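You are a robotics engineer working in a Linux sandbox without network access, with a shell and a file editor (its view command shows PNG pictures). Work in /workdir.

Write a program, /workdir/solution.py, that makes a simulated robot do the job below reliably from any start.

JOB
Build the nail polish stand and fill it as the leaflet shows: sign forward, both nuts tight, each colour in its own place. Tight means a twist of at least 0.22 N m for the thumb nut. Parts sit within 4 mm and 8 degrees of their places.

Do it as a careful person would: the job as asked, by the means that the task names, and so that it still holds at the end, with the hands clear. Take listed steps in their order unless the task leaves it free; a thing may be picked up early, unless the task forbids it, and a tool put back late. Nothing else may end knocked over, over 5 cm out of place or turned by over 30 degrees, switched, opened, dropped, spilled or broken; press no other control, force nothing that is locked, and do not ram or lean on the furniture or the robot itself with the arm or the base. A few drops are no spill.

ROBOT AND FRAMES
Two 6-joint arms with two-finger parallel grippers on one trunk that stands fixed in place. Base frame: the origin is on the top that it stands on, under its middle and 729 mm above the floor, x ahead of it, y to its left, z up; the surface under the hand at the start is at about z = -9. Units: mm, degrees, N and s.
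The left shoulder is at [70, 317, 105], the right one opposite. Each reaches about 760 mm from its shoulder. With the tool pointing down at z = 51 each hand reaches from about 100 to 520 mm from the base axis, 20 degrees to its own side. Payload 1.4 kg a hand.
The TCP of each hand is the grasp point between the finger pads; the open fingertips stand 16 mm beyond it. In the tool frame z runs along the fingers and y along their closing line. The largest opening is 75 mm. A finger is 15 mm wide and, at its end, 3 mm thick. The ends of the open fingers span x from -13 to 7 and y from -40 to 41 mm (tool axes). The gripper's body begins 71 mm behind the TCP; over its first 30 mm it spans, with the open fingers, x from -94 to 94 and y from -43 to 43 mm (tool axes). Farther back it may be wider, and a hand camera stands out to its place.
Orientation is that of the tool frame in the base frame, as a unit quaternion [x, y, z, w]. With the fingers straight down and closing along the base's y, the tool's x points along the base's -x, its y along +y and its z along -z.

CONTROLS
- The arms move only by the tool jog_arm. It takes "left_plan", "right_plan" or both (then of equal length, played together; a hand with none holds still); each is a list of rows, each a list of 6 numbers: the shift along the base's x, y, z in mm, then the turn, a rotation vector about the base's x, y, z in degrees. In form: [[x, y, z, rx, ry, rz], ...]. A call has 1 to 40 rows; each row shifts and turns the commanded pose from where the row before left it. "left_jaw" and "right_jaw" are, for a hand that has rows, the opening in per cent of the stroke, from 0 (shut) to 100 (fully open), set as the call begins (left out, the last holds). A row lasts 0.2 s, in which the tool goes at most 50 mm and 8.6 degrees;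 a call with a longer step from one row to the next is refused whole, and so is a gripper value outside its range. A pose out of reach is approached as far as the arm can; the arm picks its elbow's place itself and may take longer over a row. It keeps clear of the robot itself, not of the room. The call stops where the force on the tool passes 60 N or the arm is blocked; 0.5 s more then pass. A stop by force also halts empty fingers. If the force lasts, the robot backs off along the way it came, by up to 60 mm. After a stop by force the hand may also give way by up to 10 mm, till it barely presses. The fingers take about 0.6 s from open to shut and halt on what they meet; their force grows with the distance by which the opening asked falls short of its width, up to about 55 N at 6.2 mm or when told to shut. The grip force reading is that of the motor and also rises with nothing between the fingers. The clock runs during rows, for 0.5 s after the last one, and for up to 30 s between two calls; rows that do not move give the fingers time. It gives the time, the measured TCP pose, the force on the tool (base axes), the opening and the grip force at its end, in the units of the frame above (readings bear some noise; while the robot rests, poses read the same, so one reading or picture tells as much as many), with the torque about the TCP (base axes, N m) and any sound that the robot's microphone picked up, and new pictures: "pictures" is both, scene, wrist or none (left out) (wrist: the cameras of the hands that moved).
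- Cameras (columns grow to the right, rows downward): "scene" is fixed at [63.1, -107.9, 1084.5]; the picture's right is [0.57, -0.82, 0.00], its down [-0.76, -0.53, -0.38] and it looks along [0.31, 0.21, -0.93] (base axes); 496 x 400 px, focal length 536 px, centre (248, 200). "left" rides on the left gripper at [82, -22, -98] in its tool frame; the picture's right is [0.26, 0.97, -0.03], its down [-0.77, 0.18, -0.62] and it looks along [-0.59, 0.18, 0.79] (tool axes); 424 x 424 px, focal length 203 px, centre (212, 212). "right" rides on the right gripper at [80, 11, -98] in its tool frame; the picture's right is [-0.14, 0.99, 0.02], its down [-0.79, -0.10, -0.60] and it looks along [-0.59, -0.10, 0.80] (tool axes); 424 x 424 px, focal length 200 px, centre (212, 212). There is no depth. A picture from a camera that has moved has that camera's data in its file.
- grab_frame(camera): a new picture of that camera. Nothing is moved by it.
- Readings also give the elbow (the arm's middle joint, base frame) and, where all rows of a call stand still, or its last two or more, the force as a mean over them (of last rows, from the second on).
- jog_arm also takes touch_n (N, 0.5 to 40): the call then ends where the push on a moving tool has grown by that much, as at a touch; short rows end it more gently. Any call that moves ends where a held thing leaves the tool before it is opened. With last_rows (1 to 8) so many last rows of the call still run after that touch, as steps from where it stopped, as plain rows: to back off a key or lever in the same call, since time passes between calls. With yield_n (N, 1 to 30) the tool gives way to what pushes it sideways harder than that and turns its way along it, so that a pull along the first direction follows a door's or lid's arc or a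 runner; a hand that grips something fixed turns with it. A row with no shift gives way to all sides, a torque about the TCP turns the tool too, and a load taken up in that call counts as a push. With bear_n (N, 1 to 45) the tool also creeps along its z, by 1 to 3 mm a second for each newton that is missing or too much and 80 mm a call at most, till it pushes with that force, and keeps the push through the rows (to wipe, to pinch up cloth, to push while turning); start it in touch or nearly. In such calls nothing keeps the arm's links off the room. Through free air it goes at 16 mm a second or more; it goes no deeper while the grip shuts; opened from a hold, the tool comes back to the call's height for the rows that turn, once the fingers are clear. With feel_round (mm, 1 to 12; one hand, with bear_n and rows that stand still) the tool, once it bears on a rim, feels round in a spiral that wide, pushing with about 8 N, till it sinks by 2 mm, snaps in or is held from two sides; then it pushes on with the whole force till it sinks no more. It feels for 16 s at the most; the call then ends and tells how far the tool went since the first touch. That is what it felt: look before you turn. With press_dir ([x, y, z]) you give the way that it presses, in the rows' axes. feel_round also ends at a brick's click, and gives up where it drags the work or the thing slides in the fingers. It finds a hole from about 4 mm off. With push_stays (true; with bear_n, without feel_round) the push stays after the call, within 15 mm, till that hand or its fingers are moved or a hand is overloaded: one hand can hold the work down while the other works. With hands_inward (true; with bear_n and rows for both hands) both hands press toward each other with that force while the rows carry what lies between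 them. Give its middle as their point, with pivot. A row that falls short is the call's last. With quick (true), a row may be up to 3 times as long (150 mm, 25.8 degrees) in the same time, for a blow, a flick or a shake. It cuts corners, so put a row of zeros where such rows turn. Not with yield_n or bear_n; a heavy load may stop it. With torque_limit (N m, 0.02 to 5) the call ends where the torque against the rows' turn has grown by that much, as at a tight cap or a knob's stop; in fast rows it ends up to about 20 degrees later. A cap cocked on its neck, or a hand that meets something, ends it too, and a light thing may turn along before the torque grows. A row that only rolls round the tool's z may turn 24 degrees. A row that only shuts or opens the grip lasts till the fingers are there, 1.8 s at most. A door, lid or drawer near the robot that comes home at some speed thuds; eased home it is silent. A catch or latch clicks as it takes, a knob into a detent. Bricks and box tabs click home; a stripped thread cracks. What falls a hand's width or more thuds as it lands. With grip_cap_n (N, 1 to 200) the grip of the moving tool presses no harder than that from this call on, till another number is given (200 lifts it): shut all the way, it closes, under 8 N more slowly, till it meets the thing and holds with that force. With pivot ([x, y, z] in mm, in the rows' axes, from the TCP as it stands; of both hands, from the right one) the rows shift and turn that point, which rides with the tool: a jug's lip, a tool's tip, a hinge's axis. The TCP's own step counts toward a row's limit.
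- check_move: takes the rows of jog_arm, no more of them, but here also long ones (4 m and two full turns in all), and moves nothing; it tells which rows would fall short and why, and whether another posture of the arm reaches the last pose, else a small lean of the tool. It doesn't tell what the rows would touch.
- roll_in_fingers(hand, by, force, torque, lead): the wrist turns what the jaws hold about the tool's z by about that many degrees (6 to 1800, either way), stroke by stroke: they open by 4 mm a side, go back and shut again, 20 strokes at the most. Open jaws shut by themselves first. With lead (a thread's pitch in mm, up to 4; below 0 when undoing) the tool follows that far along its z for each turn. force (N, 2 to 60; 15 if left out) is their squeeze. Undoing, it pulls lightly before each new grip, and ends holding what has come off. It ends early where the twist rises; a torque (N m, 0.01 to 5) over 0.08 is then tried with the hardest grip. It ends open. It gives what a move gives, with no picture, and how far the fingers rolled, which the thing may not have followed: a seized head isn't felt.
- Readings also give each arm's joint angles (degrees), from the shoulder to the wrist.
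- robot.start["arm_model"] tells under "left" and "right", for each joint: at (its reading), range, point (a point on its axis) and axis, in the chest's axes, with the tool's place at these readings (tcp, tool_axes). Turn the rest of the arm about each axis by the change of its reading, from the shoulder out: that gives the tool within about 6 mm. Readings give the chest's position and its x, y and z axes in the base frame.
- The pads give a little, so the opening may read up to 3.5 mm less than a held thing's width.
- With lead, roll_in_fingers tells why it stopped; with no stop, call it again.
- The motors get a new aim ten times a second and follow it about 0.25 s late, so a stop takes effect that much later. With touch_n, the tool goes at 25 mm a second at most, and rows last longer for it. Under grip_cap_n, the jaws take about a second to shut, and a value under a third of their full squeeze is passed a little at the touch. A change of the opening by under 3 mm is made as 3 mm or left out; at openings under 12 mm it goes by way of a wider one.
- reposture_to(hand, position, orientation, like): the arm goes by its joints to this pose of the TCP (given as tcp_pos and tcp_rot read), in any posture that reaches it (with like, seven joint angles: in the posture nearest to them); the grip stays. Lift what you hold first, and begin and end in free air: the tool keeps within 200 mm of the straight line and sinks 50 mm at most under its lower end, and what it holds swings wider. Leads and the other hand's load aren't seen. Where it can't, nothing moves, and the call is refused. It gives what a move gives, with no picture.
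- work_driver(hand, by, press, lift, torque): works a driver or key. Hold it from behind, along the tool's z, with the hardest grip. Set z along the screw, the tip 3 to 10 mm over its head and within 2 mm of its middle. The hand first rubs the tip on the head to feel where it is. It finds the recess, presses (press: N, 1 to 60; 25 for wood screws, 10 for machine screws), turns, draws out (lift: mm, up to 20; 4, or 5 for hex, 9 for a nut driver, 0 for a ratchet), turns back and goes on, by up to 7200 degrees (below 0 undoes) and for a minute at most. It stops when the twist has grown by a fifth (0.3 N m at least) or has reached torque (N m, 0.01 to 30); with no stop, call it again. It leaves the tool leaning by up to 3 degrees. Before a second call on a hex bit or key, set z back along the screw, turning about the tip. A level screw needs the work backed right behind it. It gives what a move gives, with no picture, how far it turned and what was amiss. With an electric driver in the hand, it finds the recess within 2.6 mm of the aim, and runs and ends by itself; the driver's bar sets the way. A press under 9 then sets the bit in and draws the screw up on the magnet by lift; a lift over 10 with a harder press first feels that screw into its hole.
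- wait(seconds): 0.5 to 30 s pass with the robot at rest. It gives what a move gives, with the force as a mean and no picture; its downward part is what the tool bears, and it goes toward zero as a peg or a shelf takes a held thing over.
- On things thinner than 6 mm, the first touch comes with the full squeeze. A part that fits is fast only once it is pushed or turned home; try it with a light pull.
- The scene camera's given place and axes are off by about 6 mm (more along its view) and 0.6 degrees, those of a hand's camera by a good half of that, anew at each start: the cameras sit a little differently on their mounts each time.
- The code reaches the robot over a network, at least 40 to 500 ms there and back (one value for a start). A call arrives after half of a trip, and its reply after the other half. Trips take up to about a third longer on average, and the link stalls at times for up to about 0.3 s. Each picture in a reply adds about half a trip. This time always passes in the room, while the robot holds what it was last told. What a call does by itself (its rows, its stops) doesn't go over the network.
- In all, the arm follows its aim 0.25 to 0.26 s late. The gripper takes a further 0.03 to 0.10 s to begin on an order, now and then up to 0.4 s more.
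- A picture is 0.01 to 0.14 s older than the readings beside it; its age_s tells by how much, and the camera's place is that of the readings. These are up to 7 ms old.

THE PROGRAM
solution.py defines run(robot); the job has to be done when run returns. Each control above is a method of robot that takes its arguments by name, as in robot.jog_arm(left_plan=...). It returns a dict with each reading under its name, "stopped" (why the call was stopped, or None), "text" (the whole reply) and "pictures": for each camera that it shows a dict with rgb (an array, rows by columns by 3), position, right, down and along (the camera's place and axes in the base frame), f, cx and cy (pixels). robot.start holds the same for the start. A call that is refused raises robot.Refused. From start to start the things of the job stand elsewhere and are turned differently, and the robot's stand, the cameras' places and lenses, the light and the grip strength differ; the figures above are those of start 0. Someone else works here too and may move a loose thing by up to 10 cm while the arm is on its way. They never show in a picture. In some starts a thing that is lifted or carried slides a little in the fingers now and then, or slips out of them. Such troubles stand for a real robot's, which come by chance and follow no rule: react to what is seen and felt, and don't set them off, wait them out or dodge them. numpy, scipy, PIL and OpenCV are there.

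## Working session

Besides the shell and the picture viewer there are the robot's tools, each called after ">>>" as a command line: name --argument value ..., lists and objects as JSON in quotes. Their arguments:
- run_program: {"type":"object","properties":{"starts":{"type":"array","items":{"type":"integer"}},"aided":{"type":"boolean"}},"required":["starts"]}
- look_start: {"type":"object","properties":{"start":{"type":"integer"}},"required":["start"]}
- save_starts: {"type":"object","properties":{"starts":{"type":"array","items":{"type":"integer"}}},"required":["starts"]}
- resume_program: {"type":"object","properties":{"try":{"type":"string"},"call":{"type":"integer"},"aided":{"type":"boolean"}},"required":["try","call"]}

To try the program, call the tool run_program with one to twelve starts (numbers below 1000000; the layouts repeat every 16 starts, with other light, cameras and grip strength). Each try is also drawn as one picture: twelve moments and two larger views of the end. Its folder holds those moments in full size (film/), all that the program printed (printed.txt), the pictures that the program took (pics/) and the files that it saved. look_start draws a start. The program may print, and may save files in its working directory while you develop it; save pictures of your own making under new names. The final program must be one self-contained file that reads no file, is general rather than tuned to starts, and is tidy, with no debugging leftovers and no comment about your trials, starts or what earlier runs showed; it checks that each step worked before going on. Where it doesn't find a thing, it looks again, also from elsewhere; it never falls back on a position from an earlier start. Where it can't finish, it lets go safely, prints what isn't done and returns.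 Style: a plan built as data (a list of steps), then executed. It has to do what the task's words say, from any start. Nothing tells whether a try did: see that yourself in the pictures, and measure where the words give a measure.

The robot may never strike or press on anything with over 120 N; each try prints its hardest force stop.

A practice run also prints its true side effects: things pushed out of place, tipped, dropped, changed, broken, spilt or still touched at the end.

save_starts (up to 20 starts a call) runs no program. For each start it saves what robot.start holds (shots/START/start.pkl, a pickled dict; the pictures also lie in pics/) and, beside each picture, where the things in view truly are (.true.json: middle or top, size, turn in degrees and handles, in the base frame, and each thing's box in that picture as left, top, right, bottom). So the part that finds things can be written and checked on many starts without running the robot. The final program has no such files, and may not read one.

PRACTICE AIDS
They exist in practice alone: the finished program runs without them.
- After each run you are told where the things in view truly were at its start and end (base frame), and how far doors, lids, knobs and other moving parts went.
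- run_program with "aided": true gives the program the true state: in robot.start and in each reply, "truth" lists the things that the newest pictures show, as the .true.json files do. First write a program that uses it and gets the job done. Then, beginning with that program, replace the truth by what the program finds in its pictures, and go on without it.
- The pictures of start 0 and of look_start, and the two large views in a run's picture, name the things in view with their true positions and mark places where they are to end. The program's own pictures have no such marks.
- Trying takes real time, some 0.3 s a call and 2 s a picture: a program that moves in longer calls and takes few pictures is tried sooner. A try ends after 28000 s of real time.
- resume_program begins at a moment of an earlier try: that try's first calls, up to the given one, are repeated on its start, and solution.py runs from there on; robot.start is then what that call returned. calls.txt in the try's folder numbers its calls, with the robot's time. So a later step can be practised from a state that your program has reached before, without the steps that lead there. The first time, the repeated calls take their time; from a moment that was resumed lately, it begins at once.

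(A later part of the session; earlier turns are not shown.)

```bash
cd /workdir; ls; ls src dev runs | head -120; wc -l src/*.py solution.py; cat dev/e1.py; cat dev/mk.sh; cat dev/prelude.py
```

```text
dev
pics
runs
shots
solution.py
src
start0
t1.py
v
dev:
cal0.py
d1.py
d2.py
d3.py
d4.py
d5.py
d6.py
e1.py
e2.py
ed.py
ex1.py
ex2.py
ex3.py
ex4.py
ex5.py
ex6.py
ex_base.py
fitk.py
g1.py
g2.py
g3.py
geo.py
geo2.py
geo3.py
grip.pkl
l1.py
l2.py
l3.py
lg.sh
lib.py
m1.py
m2.py
m3.py
m4.py
m5.py
m6.py
m7.py
m8.py
m9.py
mk.sh
n1.py
n2.py
n3.py
ov.py
prelude.py
pshapes.py
q1.py
q2.py
q3.py
q4.py
q5.py
q6.py
q7.py
q8.py
sfm.py
u.py
views.pkl
zoom.py

runs:
000_start0
002_start1
004_start0
005_start0
005_start2
005_start5
006_start0
007_start0
008_start5
009_start100
009_start101
009_start102
009_start103
009_start104
009_start105
009_start106
009_start107
009_start108
009_start109
009_start110
009_start111
010_start96
010_start97
010_start98
010_start99
011_start101
012_start101
013_start101
014_start101
015_start101
016_start101
017_start101
017_start96
017_start98
017_start99
018_start99
019_start101
019_start103
019_start96
019_start99
020_start99
021_start99
022_start99
023_start99
024_start99
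025_start99
026_start99

src:
arms.py
calib.py
colours.py
edges.py
estimate.py
find.py
grasps.py
hand.py
job.py
kin.py
   282 src/arms.py
   244 src/calib.py
    71 src/colours.py
   105 src/edges.py
   149 src/estimate.py
   120 src/find.py
   158 src/grasps.py
   141 src/hand.py
   487 src/job.py
   103 src/kin.py
    91 src/parts.py
   224 src/scene.py
   123 src/shape.py
  2358 solution.py
  4656 total
RESUME=None
def run(robot):
    r=Rec(robot)
    try:
        w=restore('/workdir/runs/%s_start%s/ck/%d.pkl'%RESUME,r)[0] if RESUME else Worker(r)
        carry_out(r,w);checkpoint(w)
    except Exception: log(traceback.format_exc());print(traceback.format_exc()[-200:])
cd /workdir; (for f in kin calib shape edges estimate hand parts arms find colours scene grasps job; do cat src/$f.py; done; cat dev/prelude.py dev/$1) > solution.py; python -c "import solution"


# ---- DEV prelude
import os, pickle, traceback
np.set_printoptions(precision=2, suppress=True, linewidth=220)
cv2.setNumThreads(1)
class Rec:
    calls = 0; t = 0; last = None
    def __init__(s, r): s.r = r; s.start = r.start; s.Refused = r.Refused
    def __getattr__(s, n):
        f = getattr(s.r, n)
        def g(**k):
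            Rec.calls += 1; d = f(**k); Rec.t = d.get('time_s', Rec.t); Rec.last = d
            with open('replies.txt', 'a') as o: o.write('#%d %s %s\n%s\n' % (Rec.calls, n, {a: (len(b) if isinstance(b, list) else b) for a, b in k.items()}, d['text']))
            if d.get('pictures'):
                os.makedirs('rp', exist_ok=True); pickle.dump(d, open('rp/%d.pkl' % Rec.calls, 'wb'))
            extra = [l for l in d['text'].split('\n') if l.strip() and not l.startswith(('left_', 'right_', 'time_s', 'chest', 'left joints', 'right joints'))]
            extra = [l for l in extra if 'icture' not in l and 'rows' not in l[:40]] if not d.get('stopped') else extra
            if extra: log('   >>', ' | '.join(extra)[:300])
            return d
        return g
def log(*a, file='log.txt'):
    with open(file, 'a') as o: print('%d %.0f' % (Rec.calls, Rec.t), *[('%.2f' % x if isinstance(x, float) else x) for x in a], file=o)
def show(E, shots, s=2):
    os.makedirs('ov', exist_ok=True); ims = []
    for v in shots[:4]:
        v.refresh(); im = cv2.resize(v.rgb, None, fx=s, fy=s, interpolation=cv2.INTER_CUBIC)
        for t in E.things:
            m = E.match(v, t, 2)
            if not len(m.points): continue
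            m.equations(t.pose_in(v), .6)
            for p, e in zip(m.pixels, m.miss): cv2.circle(im, tuple(np.round((p + .5) * s - .5).astype(int)), 1, (0, 255, 0) if abs(e) < .5 else (0, 80, 255) if abs(e) < 1 else (255, 0, 0), -1)
        ims.append(im[:640][::-1, ::-1, ::-1])
    if ims: cv2.imwrite('ov/%04d.jpg' % Rec.calls, np.hstack(ims), [1, 88])
class _P(pickle.Pickler):
    def persistent_id(s, o):
        if isinstance(o, Rec): return 'robot'
        if isinstance(o, (type, Shape)):
            for k, v in globals().items():
                if v is o and k[0].isupper() and k != 'Rotation': return k
def checkpoint(*state):
    os.makedirs('ck', exist_ok=True)
    with open('ck/%d.pkl' % Rec.calls, 'wb') as f: _P(f).dump((Rec.calls, state))
    log('CHECKPOINT cpu %.0f' % time.process_time())
def restore(path, robot=None):
    u = pickle.Unpickler(open(path, 'rb'))
    class U(pickle.Unpickler):
        def persistent_load(s, k): return robot if k == 'robot' else globals()[k]
    Rec.calls, state = U(open(path, 'rb')).load()
    return state
def record(*state):
    os.makedirs('tr', exist_ok=True)
    with open('tr/%d.pkl' % Rec.calls, 'wb') as f: _P(f).dump((Rec.calls, state))
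```

```bash
cd /workdir; cat src/job.py
```

```text
# ---------------------------------------------------------------- handling the parts

# Joint angles from which the two cameras together see the whole bench.
SURVEY = {"left": ((35, -17, 6, -10, 12, 38), (36, -2, -6, -8, 22, 78), (50, 4, -14, -8, -8, 95),
                   (32, -6, -2, -22, -10, -15), (50, -16, 3, -8, -25, -70), (19, 0, -6, -15, -40, -62),
                   (0, -35, 15, -8, 0, 0), (-21, -8, -1, -10, 32, 56), (-8, -2, -10, -10, -12, 88),
                   (-36, -14, 0, -8, 0, 6), (-42, -4, -3, -20, 25, 45), (4, -12, -2, -8, 14, -88)),
          "right": ((-20, -30, 12, -8, 4, 15), (-35, -5, -3, -14, 30, 50), (-25, -20, 6, -8, -10, 100),
                    (-9, -8, 0, -15, -24, -45), (15, -4, -8, -8, 12, -88), (4, 3, -11, -22, 0, 0),
                    (-18, -10, 2, -8, 40, 78), (35, -26, 9, -8, -6, -16), (40, -3, -4, -15, -35, -60),
                    (26, -4, -2, -27, 13, 20), (22, -2, -9, -8, -5, 75), (45, -11, -2, -10, -2, -5))}

# Where the kit lays out each kind of part, and the spots to look at for a part that is not there.
LAID_OUT = {"side": BOARD_AREA, "sign": BOARD_AREA, "shelf": BOARD_AREA,
            "nut": ((-112, -370), (218, -110)), "bottle": ((-112, 60), (218, 400))}
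SEARCH_SPOTS = [(x, y) for x in (-150, 0, 160) for y in (400, 240, 80, -80, -240, -400, -560, 540)]

# The points that enter a seat first, how deep they go, and the part's pose against its seat as they enter.
Fit = collections.namedtuple("Fit", "feet depth entering")
FITS = {"side": Fit(((-73, 0, 0),), RAIL_TOP, pose((5, 0, 3.8), rot(-3 * EY))),
        "shelf": Fit(((0, -RAIL_Y, 0), (0, RAIL_Y, 0)), TAB_TOP, pose()),
        "sign": Fit(((0, -RAIL_Y, 0), (0, RAIL_Y, 0)), STUD_TOP - POST_TOP, pose()),
        "nut": Fit(((0, 0, 0),), STUD_TOP - THREAD_START, pose()),
        "bottle": Fit(((0, 0, 0),), SHELF_TOP - POCKET_FLOOR, pose())}
FULL_GRIP, BOTTLE_GRIP = 200, 30

# Twists in N m: at which a nut is felt to seat, the least that counts as tight with a margin, and the aim.
SEATING_TWIST, LEAST_TWIST, TIGHT_TWIST = 0.12, 0.28, 0.37


class Worker:
    def __init__(self, robot):
        self.scene = Scene(robot.start)
        self.drive = Drive(robot, self.scene)
        self.arms = [Arm(side, self.drive, self.scene) for side in SIDES]
        self.arms[0].other, self.arms[1].other = self.arms[::-1]
        self.random = np.random.default_rng(0)
        self.colours, self.done = {}, set()
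        self.last_seen = {name: np.mean(area, 0) for name, area in LAID_OUT.items()} | {"bottle": np.array([60, 390])}

    # ---- looking

    def survey(self):
        """Calibrate the arms and find the base and all loose parts."""
        if not self.scene.base:
            paths = {}
            for arm in self.arms:
                T = tool_at(arm.side, arm.q)
                across = cross(unit((T[:3, 3] - ARM_FOOT[arm.side]) * (1, 1, 0)), EZ)
                raised = [pose((*T[:2, 3], z), rot(across * lean) @ T[:3, :3]) for z, lean in ((170, 14), (225, 28))]
                paths[arm.side] = paced(arm.side, [arm.q] + [joints_for(arm.side, T)[0] for T in raised * int(T[2, 3] < 170)])
            shots = self.drive.play(paths)
            for views in zip(*SURVEY.values()):
                shots += self.drive.play({side: paced(side, [self.drive.command[side], np.array(q, float)])
                                          for side, q in zip(SURVEY, views)}, look=SIDES)
            self.scene.calibrate(shots)
            for name, area in LAID_OUT.items():
                self.scene.find(shots, name, area)
            self.scene.note_colours(shots, self.scene.all("bottle"))
        self.find_missing()

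    def look_at(self, points, count=2, **wishes):
        """Shots of some points from different sides, by the free hands in turn."""
        shots = []
        for arm in sorted(self.arms, key=lambda arm: np.linalg.norm(ARM_FOOT[arm.side] - points[0])) * count:
            if len(shots) < count and not arm.held:
                view = arm.viewpoint(points, unlike=[shot.camera[:3, 3] for shot in shots], **wishes)
                if view is not None:
                    arm.other.go_home()
                    shots += arm.travel(view, look=[arm.side])
                    self.scene.align(shots[-1:])
                    show(self.scene, shots[-1:])  # DEV
        return shots

    def find_missing(self):
        """Search for each part that is not known, outward from where it was last seen."""
        scene = self.scene
        for name in SHAPES:
            last, shots = self.last_seen[name], []
            for spot in [last] + sorted(np.array(SEARCH_SPOTS), key=lambda spot: np.linalg.norm(spot - last)):
                if not scene.missing(name):
                    break
                log("search", name, spot)  # DEV
                points = apply(scene.bench, scene.ground((spot - 60, spot + 60), 60).reshape(-1, 3) + 12 * EZ)
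                shots = shots[-9:] + self.look_at(points, 2 if shots else 3, elevation=60, reach=(220, 420))
                reach = 110 + SHAPES[name].radius
                scene.find(shots, name, (spot - reach, spot + reach), [pose()] + FALLEN[name])
                scene.note_colours(shots[-3:], scene.all("bottle"))
            if scene.missing(name):
                raise Failed("a %s is nowhere to be seen" % name)

    def lose(self, thing, point):
        """Forget a thing, so that it is searched for from this point."""
        self.scene.things.remove(thing)
        self.last_seen[thing.name] = apply(inv(self.scene.bench), point)[:2]

    def measure(self, thing, shots):
        """Measure a thing at rest, and make sure that those around it are still in their places."""
        gone = self.scene.gone(shots, thing.T[:3, 3]) if self.scene.track(shots, thing, AT_REST) else [thing]
        for lost in gone:
            self.lose(lost, lost.T[:3, 3])
        if gone:
            raise Failed("a %s is not where it was" % gone[0].name)

    def measure_held(self, arm, shots, within=np.inf):
        """Measure the thing in a hand; it must not have slipped by more than so many mm."""
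        if arm.width < 2 or not self.scene.track(shots, arm.held, IN_HAND):
            raise Failed("the %s is not seen in the hand" % arm.held.name)
        slip = difference(arm.held.T @ arm.grasp.T, pose())
        if np.linalg.norm(slip * (1, 1, 1, 0, 0.6, 0)) > within:
            log("SLIP", slip)  # DEV
            raise Failed("the %s slipped in the fingers" % arm.held.name)

    def read_leaflet(self):
        """Read which colour belongs in which pocket."""
        leaflet, readings = self.scene.bench @ LEAFLET_POSE, []
        for _ in range(3):
            points = apply(leaflet, np.vstack([PRINTED_RINGS, PRINTED_NUTS]) - EX)
            for shot in self.look_at(points, reach=(110, 260), facing=-leaflet[:3, 0]):
                if seen := printed_tones(shot, leaflet):
                    readings.append(seen[0])
                    leaflet = seen[1]
                    log("leaflet", name_colours(seen[0], IN_PRINT), seen[0].round(2).tolist(), file="leaflet.txt")  # DEV
            if len(readings) > 1:
                names, misfit, lead = name_colours(np.median(readings, 0), IN_PRINT)
                if misfit < 0.6 and lead > 0.015 and sum(name_colours(seen, IN_PRINT)[0] == names for seen in readings) > 1:
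                    self.colours = dict(zip(POCKETS, names))
                    return
        raise Failed("the leaflet's colours are not clear")

    def watch(self, arm, points, tools):
        """Bring the other hand's camera to where it sees these points while this hand goes through some poses."""
        solids = [solid for T in tools for solid in arm.solids(arm.calibration.readings_for(T))] + arm.solids()
        view = arm.other.viewpoint(points, solids, [(tools[0] @ arm.calibration.mount)[:3, 3]], 30)
        if view is None:
            arm.other.go_home()
        elif view is not arm.other.q:
            arm.other.travel(view)

    # ---- moving parts

    def plan_hops(self, things, seat):
        """The part among these that is best brought to a seat, and the hops that bring it there."""
        choices = []
        for thing in things:
            room = self.arms[0].room([thing])
            start = InHand(self.arms[SIDES.index(thing.holder)]) if thing.holder else Station(thing, thing.T, room)
            end = Station(thing, self.scene.on_stand(*seat), room, (0, -4, -8, -11) if thing.name == "sign" else (0,))
            choices.append((thing, [best_hop(self.arms, start, end)], start, end))
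        best = min(choices, key=lambda choice: cost_of(choice[1]))[:2]
        for thing, _, start, end in sorted(choices, key=lambda choice: choice[0].T[0, 3]):
            if cost_of(best[1]) > 7.5 and len(best[1]) == 1:
                stops = (Station(thing, T, end.room) for T in self.scene.free_places(thing, self.random))
                best = min(best, (thing, best_hops(self.arms, start, end, stops) or [None]), key=lambda choice: cost_of(choice[1]))
        if not all(best[1]):
            raise Failed("no grip brings the %s to its place" % things[0].name)
        log("hops", [(h.arm.side, round(h.cost, 1), h.grip.T[:3, 3], h.grip.T[:3, 2], (inv(self.scene.base.T) @ h.goal)[:3, 3]) for h in best[1]])  # DEV
        return best

    def take(self, thing, hop):
        """Grip a part and lift it; if it slips at that, set it back."""
        arm, scene = hop.arm, self.scene

        def at_grip(out=0.0):
            return shifted(thing.T @ hop.take.turn @ hop.grip.T, hop.take.away * out)

        shots = arm.travel(at_grip(1), hop.grip.opening, [arm.side])
        self.measure(thing, shots)
        if thing.name == "bottle":
            named = scene.bottles_by_colour()
            scene.note_colours(shots, [thing])
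            if named != scene.bottles_by_colour():
                raise Failed("the bottle shows another colour from close by")
        arm.settle(at_grip(0.9), hop.take.away, 2.5)
        arm.grasp, arm.way_out = hop.grip, hop.take.away
        self.measure(thing, arm.move(shifted(at_grip(), 3 * unit(hop.take.away)), 6, look=[arm.side]))
        arm.settle(at_grip(), hop.take.away)
        arm.grip(0, grip_cap_n=BOTTLE_GRIP if thing.name == "bottle" else FULL_GRIP)
        log("gripped", arm.width, self.drive.reply[arm.side + "_finger_force"], difference(arm.tool, at_grip()))  # DEV
        if abs(arm.width - hop.grip.width + 0.6) > 3:
            raise Failed("the fingers missed the " + thing.name)
        origin, taken_at = thing.T @ hop.take.turn, arm.tool
        thing.T, thing.holder, arm.held = inv(hop.grip.T), arm.side, thing
        scene.doubt(thing, IN_HAND)
        arm.lift(LIFT, 4)
        try:
            self.measure_held(arm, arm.look(), 6)
        except Failed:
            if arm.width > 2:
                lowest = min(apply(arm.tool @ thing.T, thing.shape.edges[:, :3])[:, 2] - apply(origin, thing.shape.edges[:, :3])[:, 2].min())
                arm.move(pose((*taken_at[:2, 3], arm.tool[2, 3] - lowest - 2), taken_at[:3, :3]), 3, touching=True)
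                arm.move(arm.carrying(origin, -2), 3, touching=True)
                self.release(arm, origin)
            raise
        arm.way_out = None

    def release(self, arm, T, look=()):
        """Let go of the held thing at about this pose, draw back and see where it is."""
        thing = arm.held
        thing.T, thing.holder, arm.held = T, None, None
        self.scene.doubt(thing, AT_REST)
        arm.grip(arm.width + 6)
        self.measure(thing, self.draw_back(arm, look or [arm.side]))
        log("released", difference(thing.T, T))  # DEV

    def draw_back(self, arm, look=()):
        """Open the fingers and take them away from what is between them."""
        way, arm.way_out = arm.way_out, None
        arm.grip(arm.grasp.opening)
        return arm.move(shifted(arm.tool, way), 7, look=look)

    def set_down(self, thing, hop):
        """Stand the held thing on the board."""
        arm, goal = hop.arm, hop.goal @ hop.leave.turn
        self.measure_held(arm, arm.travel(arm.carrying(goal, LIFT - 3), look=[arm.side]), 8)
        arm.way_out = hop.leave.away
        arm.move(arm.carrying(goal, 5), 5)
        for press in (3, 6, 9):
            self.measure_held(arm, arm.move(arm.carrying(goal, -press), 2.5, touching=True, look=[arm.side]))
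            log("set down", difference(arm.tool @ thing.T, goal))  # DEV
            if (arm.tool @ thing.T - goal)[2, 3] < 1.5:
                break
        self.release(arm, hop.goal)

    def enter(self, thing, hop):
        """Peck at a seat till the part's feet are in it; gives the correction of the aim and the last height."""
        arm, fit, scene = hop.arm, FITS[thing.name], self.scene

        def entering():
            return shifted(scene.true_seat(hop.goal, fit) @ fit.entering @ hop.leave.turn, EZ * fit.depth)

        def dip(high, low, **options):
            return arm.dip(*(arm.carrying(nudged(entering(), aim), height) for height in (high, low)), **options)

        aim, press = np.r_[-7 * (thing.name == "shelf") * hop.goal[:3, 0], 0, 0, 0], 4.0
        points = [apply(hop.goal, foot) + (x, y, fit.depth + 2) for foot in fit.feet for x in (-8, 8) for y in (-8, 8)]
        above = arm.carrying(nudged(hop.goal @ hop.leave.turn, aim), LIFT)
        arm.travel(above)
        self.watch(arm, points, [arm.carrying(hop.goal @ hop.leave.turn)])
        if np.linalg.norm(difference(arm.tool, above)) > 25:
            arm.travel(above)
        self.measure_held(arm, self.drive.play({}, look=SIDES), 7)
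        arm.way_out = hop.leave.away
        if aim.any():
            dip(9, 4)
        aim[:] = 0
        self.measure_held(arm, dip(6, 2.5, look=SIDES), 7)
        for attempt in range(10):
            scene.shaken()
            self.measure_held(arm, dip(4.5, -press, touching=True, look=SIDES), 9)
            miss = apply(arm.tool @ thing.T, fit.feet) - apply(entering(), fit.feet)
            log("peck", (miss @ hop.goal[:3, :3]).ravel(), difference(arm.tool @ thing.T, entering())[3:], aim, press)  # DEV
            if miss[:, 2].max() < -2:
                return aim, fit.depth - press
            turned = difference(arm.tool @ thing.T, entering())[3:] * (0.3, 0.3, thing.name in ("side", "shelf", "sign"))
            aim -= max(0.3, 1 / (attempt + 1.6)) * np.r_[miss.mean(0)[:2], 0, turned]
            press = min(press + (miss[:, 2].min() > 0.6 or miss[:, 2].mean() < 1.5 - press) * 1.5, 9)
        raise Failed("the %s does not go in" % thing.name)

    def fit(self, thing, hop):
        """Set the held part into its seat."""
        arm, fit = hop.arm, FITS[thing.name]
        aim, height = self.enter(thing, hop)
        seat = nudged(self.scene.true_seat(hop.goal, fit), aim)
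        level = pose(-fit.entering[0, 3] * EX)
        ways = [(fit.entering, height), (level @ pose((0, 0, fit.entering[2, 3]), fit.entering[:3, :3]), height),
                (level, max(height - 3, -2.5)), (pose(), -2.5)]
        for press, within in ((4, 2.2), (6, 2.5), (8, 3), (0, 0.4 * fit.depth)):
            ways = [arm.carrying(seat @ T @ hop.leave.turn, z) for T, z in ways]
            self.scene.shaken()
            path = [q for a, b in zip(ways, ways[1:]) for q in arm.line(a, b, 2)]
            self.measure_held(arm, arm.follow(path, touching=True, look=SIDES))
            left = apply(inv(seat) @ arm.tool @ thing.T, [*fit.feet, -np.array(fit.feet[0])])[:, 2]
            log("home", left, difference(arm.tool @ thing.T, seat @ hop.leave.turn))  # DEV
            if left.max() < within:
                self.scene.shaken()
                return self.release(arm, self.scene.true_seat(hop.goal, fit), SIDES)
            ways = [(pose((x, y, 0)), -press) for x, y in ((0, 0), (4, 0), (0, 4), (-4, 0), (0, -4), (0, 0))]
        raise Failed("the %s does not go home" % thing.name)

    def sits_in(self, thing, seat):
        off = inv(self.scene.on_stand(*seat)) @ thing.T
        return np.linalg.norm(apply(off, thing.shape.centre) - thing.shape.centre) < 3.6 and off[2, 2] > math.cos(math.radians(5))

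    def place(self, name, seat):
        """Bring a part to its seat; a bottle has to be of the colour that the leaflet shows there."""
        self.find_missing()
        goal = self.scene.on_stand(*seat)
        things = [self.scene.bottles_by_colour()[self.colours[seat]]] if name == "bottle" else self.scene.all(name, loose=True)
        begun = [thing for thing in things if thing.holder or np.linalg.norm((thing.T - goal)[:3, 3]) < 40]
        for arm in self.arms:
            if arm.held and arm.held not in things:
                self.put_away(arm)
        thing, hops = self.plan_hops(begun or things, seat)
        thing.seat = None
        for hop in hops:
            if thing.holder:
                hop.arm.grasp = hop.grip
            else:
                self.take(thing, hop)
            (self.fit if hop is hops[-1] or name == "side" else self.set_down)(thing, hop)
        if not self.sits_in(thing, seat):
            self.measure(thing, self.look_at([apply(thing.T, thing.shape.centre)], reach=(2 * thing.shape.radius + 80, 420)))
        if not self.sits_in(thing, seat):
            raise Failed("the %s does not sit right" % name)
        thing.seat = seat

    def check_sign(self):
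        """See that the lettering faces the front."""
        sign, = self.scene.all("sign")
        points = apply(sign.T, [(-4, y, z) for y in (-50, 50) for z in (10, 38)])
        if not self.scene.face_sign(self.look_at(points, 1, elevation=25, facing=-sign.T[:3, 0]), sign):
            sign.seat = None
            raise Failed("the sign faces the back")

    def tighten(self, seat):
        """Run a nut down its stud stroke by stroke, then turn it on in small steps till it takes the twist."""
        scene, nut = self.scene, next(nut for nut in self.scene.all("nut") if nut.seat == seat)
        low = pose(apply(scene.base.T, (*seat[:2], POST_TOP + SIGN_BAR)))
        ease, arm, grip, first = best_stroke(self.arms, shifted(low, 1.5 * EZ), self.arms[0].room([nut]))
        log("stroke", ease, arm.side, grip.T[:3, 2], first)  # DEV
        if ease < 0:
            raise Failed("no hand can turn the nut")

        def at(angle, height=1.5):
            return pose(nut.T[:3, 3] + EZ * height, rot(EZ * (first - angle))) @ grip.T

        def angle_now():
            return wrap(first - yaw_of(arm.tool @ inv(grip.T)))

        def swing(start, end, step, height=1.5, pause=0, **options):
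            angles = [start] * pause + list(np.linspace(start, end, math.ceil(abs(end - start) / step) + 1))
            return arm.follow([arm.calibration.readings_for(at(angle, height)) for angle in angles], **options)

        def let_go(end, look):
            shots = swing(angle_now(), end, 8, pause=3, opening=grip.opening, look=look)
            if shots:
                scene.shaken(0.6)
                self.measure(nut, shots)
                log("nut", (inv(low) @ nut.T)[:3, 3])  # DEV

        def draw_up(idle, press):
            """The twist that the nut has taken when the aim is met, the stand turns along or the stroke ends."""
            angle, yaw, twists = angle_now(), yaw_of(scene.base.T), [0, 0]
            while angle < STROKE and abs(yaw_of(scene.base.T) - yaw) < 1.2 and np.mean(twists[-2:]) < TIGHT_TWIST:
                scene.shaken(3)
                scene.track(swing(angle, angle + 3.5, 2, 1.5 - press, touching=True, look=SIDES), nut, AT_REST)
                angle, twists = angle + 3.5, twists + [self.drive.reply[arm.side + "_torque"][2] - idle]
                log("twist", angle, twists[-1], yaw_of(scene.base.T) - yaw, arm.width, self.drive.command[arm.side] - arm.q)  # DEV
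            return np.convolve(twists, (0.5, 0.5)).max(), abs(yaw_of(scene.base.T) - yaw) > 1.2

        arm.travel(at(STROKE / 2, 20), grip.opening)
        self.watch(arm, apply(nut.T, [(x, y, 8) for x in (-14, 14) for y in (-14, 14)]), [at(a) for a in (0, STROKE / 2, STROKE)])
        self.measure(nut, arm.travel(at(STROKE / 2, 18), look=SIDES))
        arm.settle(at(STROKE / 2, 16), EZ, 2)
        arm.grasp, arm.way_out = grip, EZ * 20
        arm.move(at(STROKE / 2, 2.5), 5)
        idles, press = [], 0
        for stroke in range(45):
            let_go(0, SIDES * (stroke % 3 == 0))
            arm.grip(0, grip_cap_n=FULL_GRIP)
            if abs(arm.width - grip.width) > 3.5:
                raise Failed("the fingers missed the nut")
            try:
                swing(0, STROKE, 6.5, 0 if stroke < 3 else 1, touching=True, torque_limit=SEATING_TWIST)
                idles.append(self.drive.reply[arm.side + "_torque"][2])
                log("idle", idles[-1], arm.width)  # DEV
                nut.T = shifted(nut.T, -EZ * PITCH * STROKE / 360)
            except Stopped:
                twist, slid = draw_up(np.median(idles + [0.07]), press)
                if twist > (LEAST_TWIST if slid else TIGHT_TWIST):
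                    break
                press = min(press + 7 * slid, 21)
        else:
            raise Failed("the nut does not come tight")
        let_go(STROKE / 2, SIDES)
        self.measure(nut, self.draw_back(arm, SIDES))
        log("nut", (inv(low) @ nut.T)[:3, 3])  # DEV
        if nut.T[2, 3] - low[2, 3] > 3:
            raise Failed("the nut is tight before it is down")
        print("A nut is tight at %.2f N m." % twist)

    def inspect(self):
        """See that every part sits in its seat and every bottle has its pocket's colour."""
        scene = self.scene
        scene.shaken(1)
        shots = self.look_at(apply(scene.base.T, np.add(POCKETS, (-15, 0, 25))), reach=(220, 420), facing=-scene.base.T[:3, 0])
        scene.note_colours(shots, scene.all("bottle"))
        colours = {bottle: colour for colour, bottle in scene.bottles_by_colour().items()}
        for bottle, colour in colours.items():
            self.measure(bottle, shots)
            log("inspect", colour, self.colours[bottle.seat], difference(bottle.T, scene.on_stand(*bottle.seat))[:3])  # DEV
            if colour != self.colours[bottle.seat] or not self.sits_in(bottle, bottle.seat):
                bottle.seat = None
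        amiss = [thing.name for thing in scene.things if not (thing.seat and (thing.name == "nut" or self.sits_in(thing, thing.seat)))]
        if amiss:
            raise Failed("a %s is not in its place" % amiss[0])

    # ---- getting out of trouble

    def recover(self):
        """Bring both hands back into free air, and note what they have lost."""
        for arm in self.arms:
            if arm.held and arm.width < 2:
                self.lose(arm.held, apply(arm.tool @ arm.held.T, arm.held.shape.centre))
                arm.held = None
            if arm.way_out is not None and arm.held:
                arm.way_out = None
                arm.lift(LIFT - 4, 4)
            elif arm.way_out is not None:
                self.draw_back(arm)

    def put_away(self, arm):
        """Set the held thing down in a free place."""
        thing, start = arm.held, InHand(arm)
        stops = (Station(thing, T, arm.room()) for T in self.scene.free_places(thing, self.random, 40))
        hop = min((best_hop(self.arms, start, stop) for stop in stops), key=lambda hop: cost_of([hop]), default=None)
        if hop is None:
            raise Failed("there is no free place for the " + thing.name)
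        arm.grasp = hop.grip
        (self.fit if thing.name == "side" else self.set_down)(thing, hop)

    def stand_clear(self):
        for arm in self.arms:
            if arm.held:
                self.put_away(arm)
        for arm in sorted(self.arms, key=lambda arm: -arm.tool[2, 3]):
            arm.go_home()


# ---------------------------------------------------------------- the plan

Step = collections.namedtuple("Step", "words action arguments", defaults=[()])
ROWS = ("back", "middle", "front")
STUDS = {"left": (STUD_X, RAIL_Y, THREAD_START), "right": (STUD_X, -RAIL_Y, THREAD_START)}
PLAN = [
    Step("find the parts", Worker.survey),
    Step("fit the left side", Worker.place, ("side", (0, RAIL_Y, 0))),
    Step("fit the right side", Worker.place, ("side", (0, -RAIL_Y, 0))),
    Step("read the colours from the leaflet", Worker.read_leaflet),
    *[Step("fit the %s shelf" % row, Worker.place, ("shelf", (x, 0, z))) for row, (x, z) in zip(ROWS, STEPS)][::-1],
    Step("fit the sign", Worker.place, ("sign", (STUD_X, 0, POST_TOP))),
    Step("check that the sign faces forward", Worker.check_sign),
    *[step for side, stud in STUDS.items() for step in (Step("put on the %s nut" % side, Worker.place, ("nut", stud)),
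                                                        Step("tighten the %s nut" % side, Worker.tighten, (stud,)))],
    *[Step("fill pocket %d of the %s row" % (k % 4 + 1, ROWS[k // 4]), Worker.place, ("bottle", pocket))
      for k, pocket in enumerate(POCKETS)],
    Step("check the filled stand", Worker.inspect),
]
LAST_STEP = Step("take the hands clear", Worker.stand_clear)
MOST_ATTEMPTS = 7


def attempt(robot, worker, step):
    """Carry out a step; gives whether it worked."""
    checkpoint(worker)  # DEV
    log("STEP", step.words)  # DEV
    try:
        worker.recover()
        step.action(worker, *step.arguments)
    except (Failed, robot.Refused) as trouble:
        print("Trying to %s: %s." % (step.words, trouble))
        log("FAILED", trouble)  # DEV
        return False
    return True


def steps_left(worker):
    filled = {(thing.name, thing.seat) for thing in worker.scene.things}
    return [step for step in PLAN if not (step.arguments in filled if step.action is Worker.place else step.words in worker.done)]


def carry_out(robot, worker):
    attempts = collections.Counter()
    while (steps := steps_left(worker)) and attempts[steps[0]] < MOST_ATTEMPTS:
        attempts[steps[0]] += 1
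        if attempt(robot, worker, steps[0]):
            worker.done.add(steps[0].words)
    if not any(attempt(robot, worker, LAST_STEP) for _ in range(3)):
        steps.append(LAST_STEP)
    print("Not done: %s." % "; ".join(step.words for step in steps) if steps else "The stand is built and filled.")


def run(robot):
    carry_out(robot, Worker(robot))
```

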